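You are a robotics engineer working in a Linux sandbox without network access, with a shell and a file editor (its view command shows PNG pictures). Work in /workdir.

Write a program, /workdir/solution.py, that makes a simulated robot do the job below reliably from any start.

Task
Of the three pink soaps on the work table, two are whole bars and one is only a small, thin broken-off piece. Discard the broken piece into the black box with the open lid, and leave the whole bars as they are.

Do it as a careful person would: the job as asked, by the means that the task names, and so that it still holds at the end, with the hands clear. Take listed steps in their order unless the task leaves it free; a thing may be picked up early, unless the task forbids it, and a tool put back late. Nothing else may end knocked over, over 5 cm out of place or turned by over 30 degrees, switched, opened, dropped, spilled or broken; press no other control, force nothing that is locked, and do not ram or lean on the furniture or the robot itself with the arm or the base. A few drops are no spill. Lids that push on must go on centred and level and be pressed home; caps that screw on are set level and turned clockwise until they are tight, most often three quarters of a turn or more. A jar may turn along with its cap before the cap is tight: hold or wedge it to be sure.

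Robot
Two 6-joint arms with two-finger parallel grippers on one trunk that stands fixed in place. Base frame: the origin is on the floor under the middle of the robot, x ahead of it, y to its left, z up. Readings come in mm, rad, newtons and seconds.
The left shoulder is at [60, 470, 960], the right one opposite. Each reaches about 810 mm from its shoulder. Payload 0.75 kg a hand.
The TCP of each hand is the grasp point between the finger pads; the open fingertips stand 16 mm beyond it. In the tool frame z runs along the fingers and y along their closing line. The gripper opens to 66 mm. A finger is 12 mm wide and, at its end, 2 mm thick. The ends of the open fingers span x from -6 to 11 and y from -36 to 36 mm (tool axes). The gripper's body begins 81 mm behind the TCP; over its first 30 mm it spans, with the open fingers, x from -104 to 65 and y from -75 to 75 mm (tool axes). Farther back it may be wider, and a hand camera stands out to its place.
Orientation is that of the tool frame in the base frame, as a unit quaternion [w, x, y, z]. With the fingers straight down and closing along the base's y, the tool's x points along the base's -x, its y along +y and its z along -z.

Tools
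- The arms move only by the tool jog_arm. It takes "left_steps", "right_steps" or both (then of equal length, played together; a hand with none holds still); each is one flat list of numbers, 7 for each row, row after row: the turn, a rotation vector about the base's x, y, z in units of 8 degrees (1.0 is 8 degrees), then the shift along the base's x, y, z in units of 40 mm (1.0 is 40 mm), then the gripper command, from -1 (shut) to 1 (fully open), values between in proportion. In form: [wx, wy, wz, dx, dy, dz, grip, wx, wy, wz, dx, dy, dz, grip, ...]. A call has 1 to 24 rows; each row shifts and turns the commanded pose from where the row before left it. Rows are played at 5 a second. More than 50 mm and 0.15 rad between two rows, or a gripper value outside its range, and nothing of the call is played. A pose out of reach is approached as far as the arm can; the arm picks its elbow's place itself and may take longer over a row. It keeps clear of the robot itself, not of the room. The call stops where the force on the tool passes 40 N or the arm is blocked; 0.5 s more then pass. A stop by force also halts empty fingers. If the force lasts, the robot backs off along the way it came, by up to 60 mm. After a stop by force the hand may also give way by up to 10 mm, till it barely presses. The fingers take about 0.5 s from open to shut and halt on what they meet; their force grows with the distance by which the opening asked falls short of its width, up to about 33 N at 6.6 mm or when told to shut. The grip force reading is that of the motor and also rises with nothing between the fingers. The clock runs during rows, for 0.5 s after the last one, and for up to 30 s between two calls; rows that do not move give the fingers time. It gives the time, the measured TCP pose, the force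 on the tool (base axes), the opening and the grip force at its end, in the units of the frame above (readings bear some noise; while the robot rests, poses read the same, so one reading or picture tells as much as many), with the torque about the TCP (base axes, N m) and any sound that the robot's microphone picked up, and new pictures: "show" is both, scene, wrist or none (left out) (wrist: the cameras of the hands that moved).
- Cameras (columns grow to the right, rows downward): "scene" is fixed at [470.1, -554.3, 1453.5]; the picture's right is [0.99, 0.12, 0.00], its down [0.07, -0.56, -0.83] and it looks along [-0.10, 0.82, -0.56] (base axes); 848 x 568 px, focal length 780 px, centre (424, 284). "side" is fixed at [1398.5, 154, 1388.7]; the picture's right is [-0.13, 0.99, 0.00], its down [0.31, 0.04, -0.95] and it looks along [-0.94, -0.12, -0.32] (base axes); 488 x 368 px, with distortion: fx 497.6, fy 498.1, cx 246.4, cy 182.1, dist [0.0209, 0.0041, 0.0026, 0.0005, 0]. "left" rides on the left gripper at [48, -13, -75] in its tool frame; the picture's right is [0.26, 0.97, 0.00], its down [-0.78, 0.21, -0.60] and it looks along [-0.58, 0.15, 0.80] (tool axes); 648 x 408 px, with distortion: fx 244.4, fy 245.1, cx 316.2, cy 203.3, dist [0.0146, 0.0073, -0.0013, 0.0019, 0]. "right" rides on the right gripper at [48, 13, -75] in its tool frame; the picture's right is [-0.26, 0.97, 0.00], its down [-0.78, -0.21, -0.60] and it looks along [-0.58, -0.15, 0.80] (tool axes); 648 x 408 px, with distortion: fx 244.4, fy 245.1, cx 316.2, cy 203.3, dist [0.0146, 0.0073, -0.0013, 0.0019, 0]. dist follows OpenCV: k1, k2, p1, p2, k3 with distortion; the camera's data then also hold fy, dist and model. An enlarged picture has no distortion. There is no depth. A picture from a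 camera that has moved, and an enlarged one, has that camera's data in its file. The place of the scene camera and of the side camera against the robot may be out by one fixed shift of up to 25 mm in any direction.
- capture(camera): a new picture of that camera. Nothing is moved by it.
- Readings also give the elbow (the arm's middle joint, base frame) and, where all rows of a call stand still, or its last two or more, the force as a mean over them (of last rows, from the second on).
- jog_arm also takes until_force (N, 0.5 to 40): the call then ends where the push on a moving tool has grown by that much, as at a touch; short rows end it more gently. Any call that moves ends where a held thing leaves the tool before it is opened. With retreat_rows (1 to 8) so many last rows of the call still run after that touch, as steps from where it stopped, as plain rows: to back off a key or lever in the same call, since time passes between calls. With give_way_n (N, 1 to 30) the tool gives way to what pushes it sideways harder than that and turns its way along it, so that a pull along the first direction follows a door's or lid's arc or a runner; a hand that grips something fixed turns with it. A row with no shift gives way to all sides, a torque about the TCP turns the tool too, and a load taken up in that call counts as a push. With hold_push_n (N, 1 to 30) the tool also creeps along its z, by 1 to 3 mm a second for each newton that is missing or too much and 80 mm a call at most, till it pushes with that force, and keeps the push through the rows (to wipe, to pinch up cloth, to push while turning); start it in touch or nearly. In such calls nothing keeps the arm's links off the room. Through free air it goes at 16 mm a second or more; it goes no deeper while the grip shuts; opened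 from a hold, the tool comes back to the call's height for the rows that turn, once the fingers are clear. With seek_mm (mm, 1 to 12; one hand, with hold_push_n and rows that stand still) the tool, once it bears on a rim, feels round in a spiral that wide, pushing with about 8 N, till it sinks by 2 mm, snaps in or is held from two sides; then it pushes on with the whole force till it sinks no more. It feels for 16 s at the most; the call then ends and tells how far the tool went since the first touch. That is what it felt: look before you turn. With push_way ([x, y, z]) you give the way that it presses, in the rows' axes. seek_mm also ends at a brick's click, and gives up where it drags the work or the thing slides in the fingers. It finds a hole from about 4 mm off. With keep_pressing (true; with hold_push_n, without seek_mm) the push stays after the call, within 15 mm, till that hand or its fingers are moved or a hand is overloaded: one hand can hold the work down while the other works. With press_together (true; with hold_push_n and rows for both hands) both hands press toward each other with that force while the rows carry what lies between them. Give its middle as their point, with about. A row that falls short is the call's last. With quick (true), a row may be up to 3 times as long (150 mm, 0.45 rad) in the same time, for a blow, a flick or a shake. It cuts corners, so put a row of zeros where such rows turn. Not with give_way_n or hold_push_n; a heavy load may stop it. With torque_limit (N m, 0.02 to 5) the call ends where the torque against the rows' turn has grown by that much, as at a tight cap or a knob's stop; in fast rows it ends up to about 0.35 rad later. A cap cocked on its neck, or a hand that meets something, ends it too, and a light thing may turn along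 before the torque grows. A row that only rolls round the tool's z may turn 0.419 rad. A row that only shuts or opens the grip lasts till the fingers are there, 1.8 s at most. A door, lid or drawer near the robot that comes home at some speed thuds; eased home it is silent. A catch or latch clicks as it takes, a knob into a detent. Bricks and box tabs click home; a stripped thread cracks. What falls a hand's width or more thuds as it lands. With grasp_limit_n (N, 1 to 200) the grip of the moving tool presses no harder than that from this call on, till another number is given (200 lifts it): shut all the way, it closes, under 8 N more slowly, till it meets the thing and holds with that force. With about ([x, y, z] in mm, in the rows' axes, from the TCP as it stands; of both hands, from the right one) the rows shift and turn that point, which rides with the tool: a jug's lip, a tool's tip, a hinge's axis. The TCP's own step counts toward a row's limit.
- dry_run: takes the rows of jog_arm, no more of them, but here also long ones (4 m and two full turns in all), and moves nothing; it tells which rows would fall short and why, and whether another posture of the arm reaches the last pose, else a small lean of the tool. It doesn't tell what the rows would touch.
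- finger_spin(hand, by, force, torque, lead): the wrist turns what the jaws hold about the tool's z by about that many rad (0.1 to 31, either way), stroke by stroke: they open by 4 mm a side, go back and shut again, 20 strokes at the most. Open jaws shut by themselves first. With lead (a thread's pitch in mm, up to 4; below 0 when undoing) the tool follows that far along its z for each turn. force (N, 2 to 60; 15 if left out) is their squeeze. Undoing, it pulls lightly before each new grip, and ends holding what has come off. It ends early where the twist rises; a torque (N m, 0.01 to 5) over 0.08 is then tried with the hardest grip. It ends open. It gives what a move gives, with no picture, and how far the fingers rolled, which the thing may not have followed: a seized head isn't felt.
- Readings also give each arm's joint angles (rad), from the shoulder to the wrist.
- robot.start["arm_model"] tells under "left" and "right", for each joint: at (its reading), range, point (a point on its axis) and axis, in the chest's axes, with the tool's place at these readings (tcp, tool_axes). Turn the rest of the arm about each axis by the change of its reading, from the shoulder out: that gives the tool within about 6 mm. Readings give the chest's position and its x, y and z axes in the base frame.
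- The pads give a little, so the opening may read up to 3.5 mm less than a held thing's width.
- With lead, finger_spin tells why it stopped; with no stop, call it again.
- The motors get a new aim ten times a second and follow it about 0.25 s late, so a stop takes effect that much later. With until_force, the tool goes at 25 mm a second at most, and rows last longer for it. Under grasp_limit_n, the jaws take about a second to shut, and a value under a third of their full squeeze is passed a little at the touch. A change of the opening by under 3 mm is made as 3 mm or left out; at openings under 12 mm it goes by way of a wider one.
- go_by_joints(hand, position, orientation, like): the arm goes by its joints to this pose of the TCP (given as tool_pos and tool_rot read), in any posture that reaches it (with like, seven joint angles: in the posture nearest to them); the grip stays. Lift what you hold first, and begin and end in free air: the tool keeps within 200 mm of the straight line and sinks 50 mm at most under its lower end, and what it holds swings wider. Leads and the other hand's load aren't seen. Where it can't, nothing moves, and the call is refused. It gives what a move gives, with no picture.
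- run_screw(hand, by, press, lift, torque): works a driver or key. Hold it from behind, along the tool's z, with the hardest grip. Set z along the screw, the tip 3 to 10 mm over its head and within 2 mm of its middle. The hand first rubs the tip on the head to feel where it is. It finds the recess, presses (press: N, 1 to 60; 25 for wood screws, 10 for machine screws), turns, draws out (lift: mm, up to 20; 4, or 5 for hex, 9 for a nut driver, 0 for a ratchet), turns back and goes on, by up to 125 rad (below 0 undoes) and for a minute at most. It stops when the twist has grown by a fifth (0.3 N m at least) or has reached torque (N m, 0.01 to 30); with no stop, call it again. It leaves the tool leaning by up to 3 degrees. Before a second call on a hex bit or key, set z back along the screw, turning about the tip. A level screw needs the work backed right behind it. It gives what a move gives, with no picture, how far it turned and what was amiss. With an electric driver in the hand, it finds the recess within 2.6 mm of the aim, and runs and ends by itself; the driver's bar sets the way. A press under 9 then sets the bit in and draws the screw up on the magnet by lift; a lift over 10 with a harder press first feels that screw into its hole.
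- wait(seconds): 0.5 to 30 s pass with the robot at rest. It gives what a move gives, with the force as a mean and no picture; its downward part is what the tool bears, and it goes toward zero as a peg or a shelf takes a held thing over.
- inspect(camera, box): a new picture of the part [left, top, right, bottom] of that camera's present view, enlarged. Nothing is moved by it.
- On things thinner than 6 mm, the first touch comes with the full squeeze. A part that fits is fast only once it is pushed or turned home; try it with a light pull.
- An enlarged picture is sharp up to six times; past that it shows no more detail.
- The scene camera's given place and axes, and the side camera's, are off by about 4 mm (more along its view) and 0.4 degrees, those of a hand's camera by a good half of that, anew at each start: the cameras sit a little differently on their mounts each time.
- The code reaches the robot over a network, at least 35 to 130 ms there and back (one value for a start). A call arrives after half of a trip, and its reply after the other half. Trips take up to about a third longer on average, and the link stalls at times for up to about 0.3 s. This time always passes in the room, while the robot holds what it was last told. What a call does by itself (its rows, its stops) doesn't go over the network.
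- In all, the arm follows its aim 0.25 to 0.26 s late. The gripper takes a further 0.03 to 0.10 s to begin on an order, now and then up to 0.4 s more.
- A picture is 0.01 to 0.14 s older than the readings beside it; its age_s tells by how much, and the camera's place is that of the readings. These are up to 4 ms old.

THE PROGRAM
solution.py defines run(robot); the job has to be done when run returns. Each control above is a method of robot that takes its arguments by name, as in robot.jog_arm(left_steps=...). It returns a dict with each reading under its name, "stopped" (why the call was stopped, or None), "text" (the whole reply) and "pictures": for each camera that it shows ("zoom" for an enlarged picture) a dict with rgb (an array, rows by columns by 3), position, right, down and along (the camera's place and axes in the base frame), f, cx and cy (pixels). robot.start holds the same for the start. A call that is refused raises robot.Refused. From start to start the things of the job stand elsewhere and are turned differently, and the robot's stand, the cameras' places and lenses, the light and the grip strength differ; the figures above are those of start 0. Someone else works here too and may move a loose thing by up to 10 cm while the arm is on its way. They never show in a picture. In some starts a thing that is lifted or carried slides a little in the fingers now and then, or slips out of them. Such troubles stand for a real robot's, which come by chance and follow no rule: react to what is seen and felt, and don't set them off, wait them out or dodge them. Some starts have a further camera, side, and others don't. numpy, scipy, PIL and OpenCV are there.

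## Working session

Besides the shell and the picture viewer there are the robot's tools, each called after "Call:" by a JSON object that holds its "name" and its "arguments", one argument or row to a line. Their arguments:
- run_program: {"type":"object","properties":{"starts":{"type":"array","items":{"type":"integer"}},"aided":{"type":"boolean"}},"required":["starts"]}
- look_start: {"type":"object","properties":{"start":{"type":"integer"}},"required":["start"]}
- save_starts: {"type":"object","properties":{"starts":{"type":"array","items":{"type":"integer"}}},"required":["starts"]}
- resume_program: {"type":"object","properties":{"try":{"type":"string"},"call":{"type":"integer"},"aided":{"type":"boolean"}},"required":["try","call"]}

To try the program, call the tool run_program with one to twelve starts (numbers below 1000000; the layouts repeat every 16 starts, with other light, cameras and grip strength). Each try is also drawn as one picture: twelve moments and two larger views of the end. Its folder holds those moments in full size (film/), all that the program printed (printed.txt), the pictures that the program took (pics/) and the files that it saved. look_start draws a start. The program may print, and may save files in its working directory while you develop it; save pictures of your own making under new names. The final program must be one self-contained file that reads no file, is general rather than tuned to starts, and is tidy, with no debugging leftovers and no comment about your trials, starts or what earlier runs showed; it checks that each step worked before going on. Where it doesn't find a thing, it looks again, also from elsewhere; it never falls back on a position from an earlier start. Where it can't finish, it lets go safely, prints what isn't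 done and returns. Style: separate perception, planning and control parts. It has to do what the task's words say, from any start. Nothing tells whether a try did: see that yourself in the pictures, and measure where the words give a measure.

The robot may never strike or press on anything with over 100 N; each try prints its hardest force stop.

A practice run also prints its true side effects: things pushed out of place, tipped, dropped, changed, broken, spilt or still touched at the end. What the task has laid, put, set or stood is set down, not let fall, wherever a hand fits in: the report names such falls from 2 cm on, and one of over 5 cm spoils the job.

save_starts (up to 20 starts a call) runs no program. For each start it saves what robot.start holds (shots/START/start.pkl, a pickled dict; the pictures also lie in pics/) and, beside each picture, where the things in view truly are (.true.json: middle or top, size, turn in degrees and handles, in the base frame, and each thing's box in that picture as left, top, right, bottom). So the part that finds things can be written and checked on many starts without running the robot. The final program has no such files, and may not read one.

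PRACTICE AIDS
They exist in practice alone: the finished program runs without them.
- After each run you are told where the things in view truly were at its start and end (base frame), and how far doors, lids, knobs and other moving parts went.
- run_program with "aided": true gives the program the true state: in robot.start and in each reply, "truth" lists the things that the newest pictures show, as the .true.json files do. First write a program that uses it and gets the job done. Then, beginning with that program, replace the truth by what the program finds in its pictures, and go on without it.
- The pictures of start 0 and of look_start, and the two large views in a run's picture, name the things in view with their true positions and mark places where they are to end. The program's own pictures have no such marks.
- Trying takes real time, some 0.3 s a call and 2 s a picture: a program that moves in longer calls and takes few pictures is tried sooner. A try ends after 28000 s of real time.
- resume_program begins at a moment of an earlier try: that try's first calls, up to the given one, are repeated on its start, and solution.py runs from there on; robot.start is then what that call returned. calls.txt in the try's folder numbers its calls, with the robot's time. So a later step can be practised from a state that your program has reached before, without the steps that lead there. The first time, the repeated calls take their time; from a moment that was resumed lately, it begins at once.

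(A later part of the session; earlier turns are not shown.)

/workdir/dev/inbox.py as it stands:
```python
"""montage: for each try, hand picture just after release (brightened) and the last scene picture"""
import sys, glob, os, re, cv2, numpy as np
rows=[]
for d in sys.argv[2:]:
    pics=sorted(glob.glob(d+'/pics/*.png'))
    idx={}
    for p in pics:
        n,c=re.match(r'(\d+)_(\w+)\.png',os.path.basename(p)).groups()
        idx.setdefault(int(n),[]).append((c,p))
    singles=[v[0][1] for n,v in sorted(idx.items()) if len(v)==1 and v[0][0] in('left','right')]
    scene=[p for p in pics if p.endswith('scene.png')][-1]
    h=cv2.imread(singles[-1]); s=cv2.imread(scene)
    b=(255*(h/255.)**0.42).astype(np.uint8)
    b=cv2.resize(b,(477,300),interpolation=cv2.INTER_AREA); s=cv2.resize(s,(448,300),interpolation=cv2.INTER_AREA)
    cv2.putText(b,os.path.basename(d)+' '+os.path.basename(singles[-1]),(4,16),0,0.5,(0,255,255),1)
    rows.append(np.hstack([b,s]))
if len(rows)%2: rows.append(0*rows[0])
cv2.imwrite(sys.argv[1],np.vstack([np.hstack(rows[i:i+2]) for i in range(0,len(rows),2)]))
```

View /workdir/dev/inbox_zoom.png

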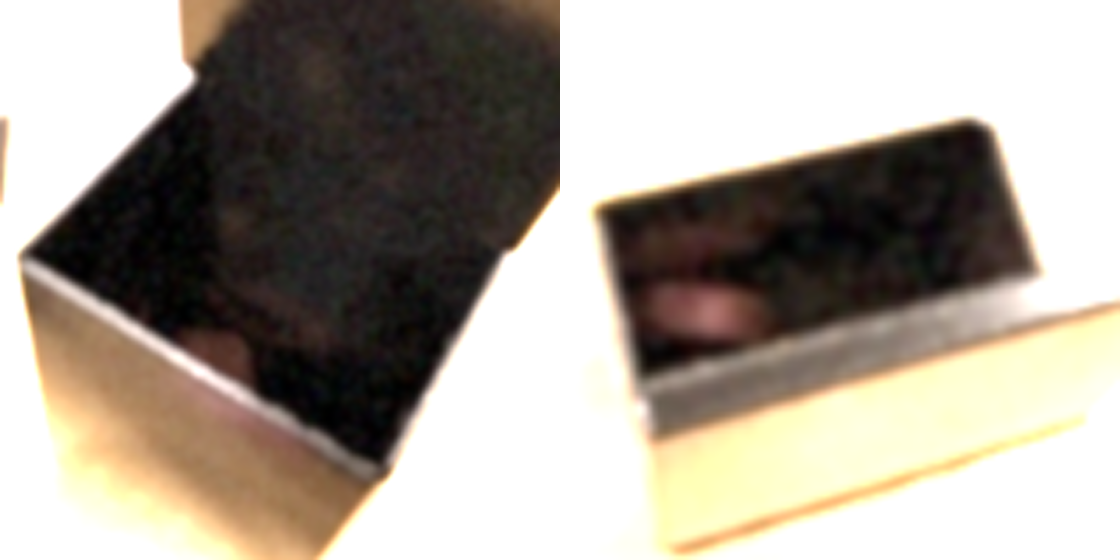

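Call:
{"name": "run_program", "arguments": {
  "starts": [1012,1013,1014,1015,20480,31777,45602,58131,67284,79029,83350,96743],
  "aided": false
}}

```text
start 1012: the program ran to its end; ended at 76 s after 49 calls; force stops 0; side effects: none; picture: runs/016_start1012/film.png
truly, at the start (base frame, mm): soap end middle [559.0, 101.0, 847.0], turned 55.0 degrees; cotton pad box middle [605.0, -91.0, 891.0], turned -74.0 degrees; soap bar middle [450.0, 180.0, 858.0], turned 90.0 degrees; soap bar middle [450.0, -70.0, 858.0], turned 160.0 degrees; sewing machine stitch length dial middle [620.0, 285.0, 950.0], turned to 0.0 degrees (shut 0.0, open 120.0); sewing machine crank middle [680.0, 217.0, 1040.0], turned to -0.0 degrees (shut 0.0, open 360.0); cotton pad box lid middle [627.0, -85.0, 984.0], turned to 80.0 degrees (shut 0.0, open 80.0)
truly, at the end (base frame, mm): cotton pad box middle [605.0, -91.0, 891.0], turned -74.0 degrees; soap bar middle [450.0, 180.0, 858.0], turned 90.0 degrees; sewing machine stitch length dial middle [620.0, 285.0, 950.0], turned to 0.0 degrees (shut 0.0, open 120.0); soap bar middle [450.0, -70.0, 858.0], turned 160.0 degrees; linen napkin middle [569.0, -429.0, 852.0], its own corners [[709.0, -558.0, 853.0], [699.0, -298.0, 853.0], [436.0, -304.0, 853.0], [446.0, -564.0, 853.0]], 100% lying open; sewing machine crank middle [680.0, 217.0, 1040.0], turned to -0.0 degrees (shut 0.0, open 360.0)
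truly, parts that move: sewing machine stitch length dial turns from 0 (shut) to 120 (open) degrees: 0 at the start, 0 to 0 on the way, 0 at the end; sewing machine crank turns from 0 (shut) to 360 (open) degrees: -0 at the start, -0 to -0 on the way, -0 at the end; cotton pad box lid turns from 0 (shut) to 80 (open) degrees: 80 at the start, 80 to 80 on the way, 80 at the end; work table notions top drawer slides from 0 (shut) to 350 (open) mm: 0 at the start, 0 to 0 on the way, 0 at the end; needle bar slides from 0 (shut) to 22 (open) mm: 0 at the start, 0 to 0 on the way, 0 at the end; presser foot slides from 0 (shut) to 25 (open) mm: 0 at the start, 0 to 0 on the way, 0 at the end
Done: the broken piece lies in the box, and the hands are clear.

start 1013: the program ran to its end; ended at 88 s after 52 calls; force stops 0; side effects: none; picture: runs/016_start1013/film.png
truly, at the start (base frame, mm): soap end middle [366.0, 25.0, 847.0], turned 21.0 degrees; cotton pad box middle [562.0, -22.0, 891.0], turned 155.0 degrees; soap bar middle [400.0, -120.0, 858.0], turned 160.0 degrees; soap bar middle [400.0, 130.0, 858.0], turned 90.0 degrees; cotton pad box lid middle [552.0, -43.0, 984.0], turned to 80.0 degrees (shut 0.0, open 80.0); sewing machine stitch length dial middle [570.0, 235.0, 950.0], turned to 0.0 degrees (shut 0.0, open 120.0); sewing machine crank middle [630.0, 167.0, 1040.0], turned to -0.0 degrees (shut 0.0, open 360.0)
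truly, at the end (base frame, mm): cotton pad box middle [562.0, -23.0, 891.0], turned 155.0 degrees; soap bar middle [400.0, 130.0, 858.0], turned 90.0 degrees; sewing machine stitch length dial middle [570.0, 235.0, 950.0], turned to 0.0 degrees (shut 0.0, open 120.0); soap bar middle [400.0, -120.0, 858.0], turned 160.0 degrees; thread spool middle [370.0, 570.0, 865.0], turned 90.0 degrees; sewing machine crank middle [630.0, 167.0, 1040.0], turned to -0.0 degrees (shut 0.0, open 360.0); linen napkin middle [519.0, -479.0, 852.0], its own corners [[659.0, -608.0, 853.0], [649.0, -348.0, 853.0], [386.0, -354.0, 853.0], [396.0, -614.0, 853.0]], 100% lying open; presser foot middle [634.0, 486.0, 1060.0], slid to 0.0 (shut 0.0, open 25.0); cotton pad box lid middle [552.0, -44.0, 984.0], turned to 80.0 degrees (shut 0.0, open 80.0); needle bar middle [612.0, 486.0, 955.0], slid to 0.0 (shut 0.0, open 22.0); thread spool middle [370.0, 625.0, 865.0], turned 90.0 degrees
truly, parts that move: cotton pad box lid turns from 0 (shut) to 80 (open) degrees: 80 at the start, 80 to 80 on the way, 80 at the end; sewing machine stitch length dial turns from 0 (shut) to 120 (open) degrees: 0 at the start, 0 to 0 on the way, 0 at the end; sewing machine crank turns from 0 (shut) to 360 (open) degrees: -0 at the start, -0 to -0 on the way, -0 at the end; presser foot slides from 0 (shut) to 25 (open) mm: 0 at the start, 0 to 0 on the way, 0 at the end; needle bar slides from 0 (shut) to 22 (open) mm: 0 at the start, 0 to 0 on the way, 0 at the end; work table notions top drawer slides from 0 (shut) to 350 (open) mm: 0 at the start, 0 to 0 on the way, 0 at the end
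Done: the broken piece lies in the box, and the hands are clear.

start 1014: the program ran to its end; ended at 83 s after 52 calls; force stops 0; side effects: none; picture: runs/016_start1014/film.png
truly, at the start (base frame, mm): soap end middle [496.0, 205.0, 847.0], turned -152.0 degrees; cotton pad box middle [563.0, 25.0, 891.0], turned 25.0 degrees; soap bar middle [400.0, 280.0, 858.0], turned 90.0 degrees; soap bar middle [400.0, 30.0, 858.0], turned 160.0 degrees; sewing machine crank middle [630.0, 317.0, 1040.0], turned to -0.0 degrees (shut 0.0, open 360.0); cotton pad box lid middle [553.0, 46.0, 984.0], turned to 80.0 degrees (shut 0.0, open 80.0); sewing machine stitch length dial middle [570.0, 385.0, 950.0], turned to 0.0 degrees (shut 0.0, open 120.0); linen napkin middle [519.0, -329.0, 852.0], its own corners [[659.0, -458.0, 853.0], [649.0, -198.0, 853.0], [386.0, -204.0, 853.0], [396.0, -464.0, 853.0]], 100% lying open
truly, at the end (base frame, mm): soap end middle [572.0, 29.0, 867.0], turned -155.0 degrees; cotton pad box middle [563.0, 25.0, 891.0], turned 25.0 degrees; soap bar middle [400.0, 280.0, 858.0], turned 90.0 degrees; sewing machine stitch length dial middle [570.0, 385.0, 950.0], turned to 0.0 degrees (shut 0.0, open 120.0); sewing machine crank middle [630.0, 317.0, 1040.0], turned to -0.0 degrees (shut 0.0, open 360.0); linen napkin middle [519.0, -329.0, 852.0], its own corners [[659.0, -458.0, 853.0], [649.0, -198.0, 853.0], [386.0, -204.0, 853.0], [396.0, -464.0, 853.0]], 100% lying open; cotton pad box lid middle [554.0, 46.0, 984.0], turned to 80.0 degrees (shut 0.0, open 80.0); soap bar middle [400.0, 30.0, 858.0], turned 160.0 degrees
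truly, parts that move: sewing machine crank turns from 0 (shut) to 360 (open) degrees: -0 at the start, -0 to -0 on the way, -0 at the end; cotton pad box lid turns from 0 (shut) to 80 (open) degrees: 80 at the start, 80 to 80 on the way, 80 at the end; sewing machine stitch length dial turns from 0 (shut) to 120 (open) degrees: 0 at the start, 0 to 0 on the way, 0 at the end; work table notions top drawer slides from 0 (shut) to 350 (open) mm: 0 at the start, 0 to 0 on the way, 0 at the end; needle bar slides from 0 (shut) to 22 (open) mm: 0 at the start, 0 to 0 on the way, 0 at the end
Done: the broken piece lies in the box, and the hands are clear.

start 1015: the program ran to its end; ended at 85 s after 53 calls; force stops 0; side effects: none; picture: runs/016_start1015/film.png
truly, at the start (base frame, mm): soap end middle [362.0, 97.0, 847.0], turned -62.0 degrees; cotton pad box middle [573.0, -144.0, 891.0], turned -13.0 degrees; soap bar middle [400.0, 180.0, 858.0], turned 90.0 degrees; soap bar middle [400.0, -70.0, 858.0], turned 160.0 degrees; cotton pad box lid middle [578.0, -122.0, 984.0], turned to 80.0 degrees (shut 0.0, open 80.0); sewing machine crank middle [630.0, 217.0, 1040.0], turned to -0.0 degrees (shut 0.0, open 360.0); sewing machine stitch length dial middle [570.0, 285.0, 950.0], turned to 0.0 degrees (shut 0.0, open 120.0)
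truly, at the end (base frame, mm): soap end middle [569.0, -147.0, 851.0], turned 108.0 degrees; cotton pad box middle [573.0, -144.0, 891.0], turned -13.0 degrees; soap bar middle [400.0, 180.0, 858.0], turned 90.0 degrees; sewing machine stitch length dial middle [570.0, 285.0, 950.0], turned to 0.0 degrees (shut 0.0, open 120.0); sewing machine crank middle [630.0, 217.0, 1040.0], turned to -0.0 degrees (shut 0.0, open 360.0); cotton pad box lid middle [578.0, -121.0, 984.0], turned to 80.0 degrees (shut 0.0, open 80.0); soap bar middle [400.0, -70.0, 858.0], turned 160.0 degrees; linen napkin middle [519.0, -429.0, 852.0], its own corners [[659.0, -558.0, 853.0], [649.0, -298.0, 853.0], [386.0, -304.0, 853.0], [396.0, -564.0, 853.0]], 100% lying open; thread spool middle [370.0, 620.0, 865.0], turned 90.0 degrees; presser foot middle [634.0, 536.0, 1060.0], slid to 0.0 (shut 0.0, open 25.0)
truly, parts that move: cotton pad box lid turns from 0 (shut) to 80 (open) degrees: 80 at the start, 80 to 80 on the way, 80 at the end; sewing machine crank turns from 0 (shut) to 360 (open) degrees: -0 at the start, -0 to -0 on the way, -0 at the end; sewing machine stitch length dial turns from 0 (shut) to 120 (open) degrees: 0 at the start, 0 to 0 on the way, 0 at the end; presser foot slides from 0 (shut) to 25 (open) mm: 0 at the start, 0 to 0 on the way, 0 at the end; work table notions top drawer slides from 0 (shut) to 350 (open) mm: 0 at the start, 0 to 0 on the way, 0 at the end
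Done: the broken piece lies in the box, and the hands are clear.

start 20480: the program ran to its end; ended at 122 s after 74 calls; force stops 0; side effects: none; picture: runs/016_start20480/film.png
truly, at the start (base frame, mm): soap end middle [385.0, 154.0, 847.0], turned -123.0 degrees; cotton pad box middle [570.0, -34.0, 891.0], turned 24.0 degrees; soap bar middle [400.0, -20.0, 858.0], turned 160.0 degrees; soap bar middle [400.0, 230.0, 858.0], turned 90.0 degrees; cotton pad box lid middle [561.0, -13.0, 984.0], turned to 80.0 degrees (shut 0.0, open 80.0); sewing machine crank middle [630.0, 267.0, 1040.0], turned to -0.0 degrees (shut 0.0, open 360.0); sewing machine stitch length dial middle [570.0, 335.0, 950.0], turned to 0.0 degrees (shut 0.0, open 120.0)
truly, at the end (base frame, mm): soap end middle [564.0, -35.0, 851.0], turned 96.0 degrees; cotton pad box middle [568.0, -33.0, 891.0], turned 22.0 degrees; soap bar middle [400.0, 230.0, 858.0], turned 90.0 degrees; sewing machine stitch length dial middle [570.0, 335.0, 950.0], turned to 0.0 degrees (shut 0.0, open 120.0); sewing machine crank middle [630.0, 267.0, 1040.0], turned to -0.0 degrees (shut 0.0, open 360.0); linen napkin middle [519.0, -379.0, 852.0], its own corners [[659.0, -508.0, 853.0], [649.0, -248.0, 853.0], [386.0, -254.0, 853.0], [396.0, -514.0, 853.0]], 100% lying open; soap bar middle [400.0, -20.0, 858.0], turned 160.0 degrees; cotton pad box lid middle [559.0, -12.0, 984.0], turned to 80.0 degrees (shut 0.0, open 80.0)
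truly, parts that move: cotton pad box lid turns from 0 (shut) to 80 (open) degrees: 80 at the start, 80 to 80 on the way, 80 at the end; sewing machine crank turns from 0 (shut) to 360 (open) degrees: -0 at the start, -0 to -0 on the way, -0 at the end; sewing machine stitch length dial turns from 0 (shut) to 120 (open) degrees: 0 at the start, 0 to 0 on the way, 0 at the end; work table notions top drawer slides from 0 (shut) to 350 (open) mm: 0 at the start, 0 to 0 on the way, 0 at the end
Setback: the piece is no longer where it was.
Done: the broken piece lies in the box, and the hands are clear.

start 31777: the program ran to its end; ended at 103 s after 58 calls; force stops 0; side effects: none; picture: runs/016_start31777/film.png
truly, at the start (base frame, mm): soap end middle [504.0, 0.0, 847.0], turned 19.0 degrees; cotton pad box middle [523.0, -99.0, 891.0], turned 23.0 degrees; cotton pad box lid middle [514.0, -78.0, 984.0], turned to 80.0 degrees (shut 0.0, open 80.0); soap bar middle [400.0, 180.0, 858.0], turned 90.0 degrees; soap bar middle [400.0, -70.0, 858.0], turned 160.0 degrees; sewing machine crank middle [630.0, 217.0, 1040.0], turned to -0.0 degrees (shut 0.0, open 360.0); sewing machine stitch length dial middle [570.0, 285.0, 950.0], turned to 0.0 degrees (shut 0.0, open 120.0); linen napkin middle [519.0, -429.0, 852.0], its own corners [[659.0, -558.0, 853.0], [649.0, -298.0, 853.0], [386.0, -304.0, 853.0], [396.0, -564.0, 853.0]], 100% lying open
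truly, at the end (base frame, mm): soap end middle [518.0, -107.0, 851.0], turned -12.0 degrees; cotton pad box middle [525.0, -99.0, 891.0], turned 24.0 degrees; soap bar middle [400.0, 180.0, 858.0], turned 90.0 degrees; cotton pad box lid middle [516.0, -78.0, 984.0], turned to 80.0 degrees (shut 0.0, open 80.0); sewing machine stitch length dial middle [570.0, 285.0, 950.0], turned to 0.0 degrees (shut 0.0, open 120.0); sewing machine crank middle [630.0, 217.0, 1040.0], turned to -0.0 degrees (shut 0.0, open 360.0); soap bar middle [400.0, -70.0, 858.0], turned 160.0 degrees; linen napkin middle [519.0, -429.0, 852.0], its own corners [[659.0, -558.0, 853.0], [649.0, -298.0, 853.0], [386.0, -304.0, 853.0], [396.0, -564.0, 853.0]], 100% lying open; presser foot middle [634.0, 536.0, 1060.0], slid to 0.0 (shut 0.0, open 25.0); thread spool middle [370.0, 620.0, 865.0], turned 90.0 degrees
truly, parts that move: cotton pad box lid turns from 0 (shut) to 80 (open) degrees: 80 at the start, 80 to 80 on the way, 80 at the end; sewing machine crank turns from 0 (shut) to 360 (open) degrees: -0 at the start, -0 to -0 on the way, -0 at the end; sewing machine stitch length dial turns from 0 (shut) to 120 (open) degrees: 0 at the start, 0 to 0 on the way, 0 at the end; presser foot slides from 0 (shut) to 25 (open) mm: 0 at the start, 0 to 0 on the way, 0 at the end; needle bar slides from 0 (shut) to 22 (open) mm: 0 at the start, 0 to 0 on the way, 0 at the end; work table notions top drawer slides from 0 (shut) to 350 (open) mm: 0 at the start, 0 to 0 on the way, 0 at the end
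Setback: the piece is no longer where it was.
Done: the broken piece lies in the box, and the hands are clear.

start 45602: the program ran to its end; ended at 91 s after 52 calls; force stops 0; side effects: none; picture: runs/016_start45602/film.png
truly, at the start (base frame, mm): soap end middle [438.0, 92.0, 847.0], turned 127.0 degrees; cotton pad box middle [571.0, 100.0, 891.0], turned -118.0 degrees; soap bar middle [450.0, 180.0, 858.0], turned 90.0 degrees; cotton pad box lid middle [591.0, 89.0, 984.0], turned to 80.0 degrees (shut 0.0, open 80.0); sewing machine stitch length dial middle [620.0, 285.0, 950.0], turned to 0.0 degrees (shut 0.0, open 120.0); sewing machine crank middle [680.0, 217.0, 1040.0], turned to -0.0 degrees (shut 0.0, open 360.0); linen napkin middle [569.0, -429.0, 852.0], its own corners [[709.0, -558.0, 853.0], [699.0, -298.0, 853.0], [436.0, -304.0, 853.0], [446.0, -564.0, 853.0]], 100% lying open; soap bar middle [450.0, -70.0, 858.0], turned 160.0 degrees
truly, at the end (base frame, mm): cotton pad box middle [572.0, 100.0, 891.0], turned -118.0 degrees; soap bar middle [450.0, 180.0, 858.0], turned 90.0 degrees; sewing machine stitch length dial middle [620.0, 285.0, 950.0], turned to 0.0 degrees (shut 0.0, open 120.0); soap bar middle [450.0, -70.0, 858.0], turned 160.0 degrees; cotton pad box lid middle [592.0, 89.0, 984.0], turned to 80.0 degrees (shut 0.0, open 80.0); linen napkin middle [569.0, -429.0, 852.0], its own corners [[709.0, -558.0, 853.0], [699.0, -298.0, 853.0], [436.0, -304.0, 853.0], [446.0, -564.0, 853.0]], 100% lying open; sewing machine crank middle [680.0, 217.0, 1040.0], turned to -0.0 degrees (shut 0.0, open 360.0); thread spool middle [420.0, 620.0, 865.0], turned 90.0 degrees
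truly, parts that move: cotton pad box lid turns from 0 (shut) to 80 (open) degrees: 80 at the start, 80 to 80 on the way, 80 at the end; sewing machine stitch length dial turns from 0 (shut) to 120 (open) degrees: 0 at the start, 0 to 0 on the way, 0 at the end; sewing machine crank turns from 0 (shut) to 360 (open) degrees: -0 at the start, -0 to -0 on the way, -0 at the end; work table notions top drawer slides from 0 (shut) to 350 (open) mm: 0 at the start, 0 to 0 on the way, 0 at the end; needle bar slides from 0 (shut) to 22 (open) mm: 0 at the start, 0 to 0 on the way, 0 at the end; presser foot slides from 0 (shut) to 25 (open) mm: 0 at the start, 0 to 0 on the way, 0 at the end
Done: the broken piece lies in the box, and the hands are clear.

start 58131: the program ran to its end; ended at 83 s after 50 calls; force stops 0; side effects: none; picture: runs/016_start58131/film.png
truly, at the start (base frame, mm): soap end middle [408.0, 116.0, 847.0], turned 47.0 degrees; cotton pad box middle [618.0, 159.0, 891.0], turned 15.0 degrees; soap bar middle [450.0, 230.0, 858.0], turned 90.0 degrees; soap bar middle [450.0, -20.0, 858.0], turned 160.0 degrees; cotton pad box lid middle [612.0, 181.0, 984.0], turned to 80.0 degrees (shut 0.0, open 80.0); sewing machine stitch length dial middle [620.0, 335.0, 950.0], turned to 0.0 degrees (shut 0.0, open 120.0); sewing machine crank middle [680.0, 267.0, 1040.0], turned to -0.0 degrees (shut 0.0, open 360.0)
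truly, at the end (base frame, mm): soap end middle [623.0, 153.0, 867.0], turned -26.0 degrees; cotton pad box middle [617.0, 159.0, 891.0], turned 15.0 degrees; soap bar middle [450.0, 230.0, 858.0], turned 90.0 degrees; cotton pad box lid middle [611.0, 181.0, 984.0], turned to 80.0 degrees (shut 0.0, open 80.0); sewing machine stitch length dial middle [620.0, 335.0, 950.0], turned to 0.0 degrees (shut 0.0, open 120.0); sewing machine crank middle [680.0, 267.0, 1040.0], turned to -0.0 degrees (shut 0.0, open 360.0); linen napkin middle [569.0, -379.0, 852.0], its own corners [[709.0, -508.0, 853.0], [699.0, -248.0, 853.0], [436.0, -254.0, 853.0], [446.0, -514.0, 853.0]], 100% lying open
truly, parts that move: cotton pad box lid turns from 0 (shut) to 80 (open) degrees: 80 at the start, 80 to 80 on the way, 80 at the end; sewing machine stitch length dial turns from 0 (shut) to 120 (open) degrees: 0 at the start, 0 to 0 on the way, 0 at the end; sewing machine crank turns from 0 (shut) to 360 (open) degrees: -0 at the start, -0 to -0 on the way, -0 at the end; work table notions top drawer slides from 0 (shut) to 350 (open) mm: 0 at the start, 0 to 0 on the way, 0 at the end; presser foot slides from 0 (shut) to 25 (open) mm: 0 at the start, 0 to 0 on the way, 0 at the end; needle bar slides from 0 (shut) to 22 (open) mm: 0 at the start, 0 to 0 on the way, 0 at the end
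Done: the broken piece lies in the box, and the hands are clear.

start 67284: the program ran to its end; ended at 167 s after 96 calls; force stops 0; side effects: none; picture: runs/016_start67284/film.png
truly, at the start (base frame, mm): soap end middle [559.0, 101.0, 847.0], turned 55.0 degrees; cotton pad box middle [605.0, -91.0, 891.0], turned -74.0 degrees; soap bar middle [450.0, 180.0, 858.0], turned 90.0 degrees; soap bar middle [450.0, -70.0, 858.0], turned 160.0 degrees; sewing machine stitch length dial middle [620.0, 285.0, 950.0], turned to 0.0 degrees (shut 0.0, open 120.0); cotton pad box lid middle [627.0, -85.0, 984.0], turned to 80.0 degrees (shut 0.0, open 80.0); sewing machine crank middle [680.0, 217.0, 1040.0], turned to -0.0 degrees (shut 0.0, open 360.0)
truly, at the end (base frame, mm): cotton pad box middle [604.0, -90.0, 891.0], turned -74.0 degrees; soap bar middle [450.0, 180.0, 858.0], turned 90.0 degrees; sewing machine stitch length dial middle [620.0, 285.0, 950.0], turned to 0.0 degrees (shut 0.0, open 120.0); soap bar middle [450.0, -70.0, 858.0], turned 160.0 degrees; sewing machine crank middle [680.0, 217.0, 1040.0], turned to -0.0 degrees (shut 0.0, open 360.0); linen napkin middle [569.0, -429.0, 852.0], its own corners [[709.0, -558.0, 853.0], [699.0, -298.0, 853.0], [436.0, -304.0, 853.0], [446.0, -564.0, 853.0]], 100% lying open
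truly, parts that move: sewing machine stitch length dial turns from 0 (shut) to 120 (open) degrees: 0 at the start, 0 to 0 on the way, 0 at the end; cotton pad box lid turns from 0 (shut) to 80 (open) degrees: 80 at the start, 80 to 80 on the way, 80 at the end; sewing machine crank turns from 0 (shut) to 360 (open) degrees: -0 at the start, -0 to -0 on the way, -0 at the end; work table notions top drawer slides from 0 (shut) to 350 (open) mm: 0 at the start, 0 to 0 on the way, 0 at the end; needle bar slides from 0 (shut) to 22 (open) mm: 0 at the start, 0 to 0 on the way, 0 at the end; presser foot slides from 0 (shut) to 25 (open) mm: 0 at the start, 0 to 0 on the way, 0 at the end
Setback: the piece is no longer where it was.
Setback: the fingers did not close on the piece.
Done: the broken piece lies in the box, and the hands are clear.

start 79029: the program ran to its end; ended at 128 s after 71 calls; force stops 0; side effects: none; picture: runs/016_start79029/film.png
truly, at the start (base frame, mm): soap end middle [366.0, 25.0, 847.0], turned 21.0 degrees; cotton pad box middle [562.0, -22.0, 891.0], turned 155.0 degrees; soap bar middle [400.0, -120.0, 858.0], turned 160.0 degrees; soap bar middle [400.0, 130.0, 858.0], turned 90.0 degrees; cotton pad box lid middle [552.0, -42.0, 984.0], turned to 80.0 degrees (shut 0.0, open 80.0); sewing machine stitch length dial middle [570.0, 235.0, 950.0], turned to 0.0 degrees (shut 0.0, open 120.0); sewing machine crank middle [630.0, 168.0, 1040.0], turned to -0.0 degrees (shut 0.0, open 360.0)
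truly, at the end (base frame, mm): cotton pad box middle [561.0, -22.0, 891.0], turned 155.0 degrees; soap bar middle [400.0, -120.0, 858.0], turned 160.0 degrees; soap bar middle [400.0, 130.0, 858.0], turned 90.0 degrees; sewing machine stitch length dial middle [570.0, 235.0, 950.0], turned to 0.0 degrees (shut 0.0, open 120.0); thread spool middle [370.0, 570.0, 865.0], turned 90.0 degrees; sewing machine crank middle [630.0, 168.0, 1040.0], turned to -0.0 degrees (shut 0.0, open 360.0); linen napkin middle [519.0, -478.0, 852.0], its own corners [[659.0, -608.0, 853.0], [649.0, -347.0, 853.0], [386.0, -354.0, 853.0], [396.0, -614.0, 853.0]], 100% lying open; cotton pad box lid middle [552.0, -43.0, 984.0], turned to 80.0 degrees (shut 0.0, open 80.0); presser foot middle [633.0, 486.0, 1060.0], slid to 0.0 (shut 0.0, open 25.0); needle bar middle [612.0, 486.0, 955.0], slid to 0.0 (shut 0.0, open 22.0); thread spool middle [370.0, 625.0, 865.0], turned 90.0 degrees
truly, parts that move: cotton pad box lid turns from 0 (shut) to 80 (open) degrees: 80 at the start, 80 to 80 on the way, 80 at the end; sewing machine stitch length dial turns from 0 (shut) to 120 (open) degrees: 0 at the start, 0 to 0 on the way, 0 at the end; sewing machine crank turns from 0 (shut) to 360 (open) degrees: -0 at the start, -0 to -0 on the way, -0 at the end; presser foot slides from 0 (shut) to 25 (open) mm: 0 at the start, 0 to 0 on the way, 0 at the end; needle bar slides from 0 (shut) to 22 (open) mm: 0 at the start, 0 to 0 on the way, 0 at the end; work table notions top drawer slides from 0 (shut) to 350 (open) mm: 0 at the start, 0 to 0 on the way, 0 at the end
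Setback: the piece is no longer where it was.
Done: the broken piece lies in the box, and the hands are clear.

start 83350: the program ran to its end; ended at 87 s after 57 calls; force stops 0; side effects: none; picture: runs/016_start83350/film.png
truly, at the start (base frame, mm): soap end middle [496.0, 205.0, 847.0], turned -152.0 degrees; cotton pad box middle [563.0, 25.0, 891.0], turned 25.0 degrees; soap bar middle [400.0, 280.0, 858.0], turned 90.0 degrees; cotton pad box lid middle [553.0, 46.0, 984.0], turned to 80.0 degrees (shut 0.0, open 80.0); soap bar middle [400.0, 30.0, 858.0], turned 160.0 degrees; sewing machine crank middle [630.0, 317.0, 1040.0], turned to -0.0 degrees (shut 0.0, open 360.0); sewing machine stitch length dial middle [570.0, 385.0, 950.0], turned to 0.0 degrees (shut 0.0, open 120.0); linen napkin middle [519.0, -329.0, 852.0], its own corners [[659.0, -458.0, 853.0], [649.0, -198.0, 853.0], [386.0, -204.0, 853.0], [396.0, -464.0, 853.0]], 100% lying open; checked cloth middle [508.0, -638.0, 853.0], its own corners [[622.0, -772.0, 853.0], [643.0, -534.0, 853.0], [402.0, -510.0, 853.0], [381.0, -748.0, 853.0]], 100% lying open
truly, at the end (base frame, mm): soap end middle [570.0, 44.0, 867.0], turned 31.0 degrees; cotton pad box middle [563.0, 25.0, 891.0], turned 25.0 degrees; soap bar middle [400.0, 280.0, 858.0], turned 90.0 degrees; sewing machine stitch length dial middle [570.0, 385.0, 950.0], turned to 0.0 degrees (shut 0.0, open 120.0); sewing machine crank middle [630.0, 317.0, 1040.0], turned to -0.0 degrees (shut 0.0, open 360.0); linen napkin middle [519.0, -329.0, 852.0], its own corners [[659.0, -458.0, 853.0], [649.0, -198.0, 853.0], [386.0, -204.0, 853.0], [396.0, -464.0, 853.0]], 100% lying open; soap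 bar middle [400.0, 30.0, 858.0], turned 160.0 degrees; cotton pad box lid middle [553.0, 46.0, 984.0], turned to 80.0 degrees (shut 0.0, open 80.0)
truly, parts that move: cotton pad box lid turns from 0 (shut) to 80 (open) degrees: 80 at the start, 80 to 80 on the way, 80 at the end; sewing machine crank turns from 0 (shut) to 360 (open) degrees: -0 at the start, -0 to -0 on the way, -0 at the end; sewing machine stitch length dial turns from 0 (shut) to 120 (open) degrees: 0 at the start, 0 to 0 on the way, 0 at the end; work table notions top drawer slides from 0 (shut) to 350 (open) mm: 0 at the start, 0 to 0 on the way, 0 at the end; needle bar slides from 0 (shut) to 22 (open) mm: 0 at the start, 0 to 0 on the way, 0 at the end
Done: the broken piece lies in the box, and the hands are clear.

start 96743: the program ran to its end; ended at 175 s after 105 calls; force stops 0; side effects: none; picture: runs/016_start96743/film.png
truly, at the start (base frame, mm): soap end middle [362.0, 97.0, 847.0], turned -62.0 degrees; cotton pad box middle [573.0, -144.0, 891.0], turned -12.0 degrees; soap bar middle [400.0, -70.0, 858.0], turned 160.0 degrees; cotton pad box lid middle [578.0, -121.0, 984.0], turned to 80.0 degrees (shut 0.0, open 80.0); soap bar middle [400.0, 180.0, 858.0], turned 90.0 degrees; sewing machine crank middle [630.0, 218.0, 1040.0], turned to -0.0 degrees (shut 0.0, open 360.0); sewing machine stitch length dial middle [570.0, 285.0, 950.0], turned to 0.0 degrees (shut 0.0, open 120.0); linen napkin middle [519.0, -428.0, 852.0], its own corners [[659.0, -558.0, 853.0], [649.0, -297.0, 853.0], [386.0, -304.0, 853.0], [396.0, -564.0, 853.0]], 100% lying open
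truly, at the end (base frame, mm): cotton pad box middle [573.0, -144.0, 891.0], turned -12.0 degrees; soap bar middle [400.0, 180.0, 858.0], turned 90.0 degrees; sewing machine stitch length dial middle [570.0, 285.0, 950.0], turned to 0.0 degrees (shut 0.0, open 120.0); sewing machine crank middle [630.0, 218.0, 1040.0], turned to -0.0 degrees (shut 0.0, open 360.0); cotton pad box lid middle [578.0, -122.0, 984.0], turned to 80.0 degrees (shut 0.0, open 80.0); soap bar middle [400.0, -70.0, 858.0], turned 160.0 degrees; linen napkin middle [519.0, -428.0, 852.0], its own corners [[659.0, -558.0, 853.0], [649.0, -297.0, 853.0], [386.0, -304.0, 853.0], [396.0, -564.0, 853.0]], 100% lying open; thread spool middle [370.0, 620.0, 865.0], turned 90.0 degrees; presser foot middle [633.0, 536.0, 1060.0], slid to 0.0 (shut 0.0, open 25.0); needle bar middle [612.0, 536.0, 955.0], slid to 0.0 (shut 0.0, open 22.0)
truly, parts that move: cotton pad box lid turns from 0 (shut) to 80 (open) degrees: 80 at the start, 80 to 80 on the way, 80 at the end; sewing machine crank turns from 0 (shut) to 360 (open) degrees: -0 at the start, -0 to -0 on the way, -0 at the end; sewing machine stitch length dial turns from 0 (shut) to 120 (open) degrees: 0 at the start, 0 to 0 on the way, 0 at the end; needle bar slides from 0 (shut) to 22 (open) mm: 0 at the start, 0 to 0 on the way, 0 at the end; presser foot slides from 0 (shut) to 25 (open) mm: 0 at the start, 0 to 0 on the way, 0 at the end; work table notions top drawer slides from 0 (shut) to 350 (open) mm: 0 at the start, 0 to 0 on the way, 0 at the end
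Setback: the piece is no longer where it was.
Setback: the arm was stopped: stopped in row 7 (right hand): the held thing left the tool; the commanded pose is now the measured one.
Done: the broken piece lies in the box, and the hands are clear.
```

```bash
cd /workdir && cmp solution.py dev/solution_final_candidate_1.py && python dev/inbox.py dev/inbox_016.png runs/016_start1012 runs/016_start1013 runs/016_start45602 runs/016_start67284 runs/016_start79029 runs/016_start96743; ls runs/016_start67284/pics | grep png | tr '\n' ' '; echo; ls runs/016_start96743/pics | grep png | tr '\n' ' '
```

```text
000_left.png 000_right.png 000_scene.png 000_side.png 004_left.png 004_right.png 005_scene.png 006_side.png 010_left.png 011_scene.png 013_left.png 014_scene.png 016_left.png 017_scene.png 021_left.png 021_right.png 022_scene.png 023_side.png 027_left.png 028_scene.png 030_left.png 031_scene.png 034_left.png 035_scene.png 038_left.png 039_scene.png 041_left.png 042_scene.png 050_left.png 050_right.png 051_scene.png 052_side.png 056_left.png 057_scene.png 059_left.png 060_scene.png 062_left.png 063_scene.png 065_left.png 066_scene.png 069_left.png 070_scene.png 075_left.png 076_scene.png 078_left.png 079_scene.png 081_left.png 082_scene.png 084_left.png 085_scene.png 087_left.png 088_scene.png 092_left.png 093_scene.png 099_right.png 101_scene.png 105_left.png 105_right.png 106_scene.png 107_side.png 
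000_left.png 000_right.png 000_scene.png 000_side.png 004_left.png 004_right.png 005_scene.png 006_side.png 010_right.png 012_scene.png 014_right.png 015_scene.png 017_right.png 018_scene.png 023_left.png 023_right.png 024_scene.png 025_side.png 031_right.png 032_scene.png 034_right.png 035_scene.png 038_right.png 039_scene.png 041_right.png 042_scene.png 044_right.png 045_scene.png 050_right.png 051_scene.png 055_left.png 055_right.png 056_scene.png 057_side.png 061_right.png 062_scene.png 066_right.png 067_scene.png 070_right.png 071_scene.png 073_right.png 074_scene.png 077_right.png 078_scene.png 081_right.png 082_scene.png 086_right.png 087_scene.png 091_right.png 092_scene.png 095_right.png 096_scene.png 098_right.png 099_scene.png 101_right.png 102_scene.png 106_right.png 107_scene.png 109_right.png 110_scene.png 114_left.png 114_right.png 115_scene.png 116_side.png 
```

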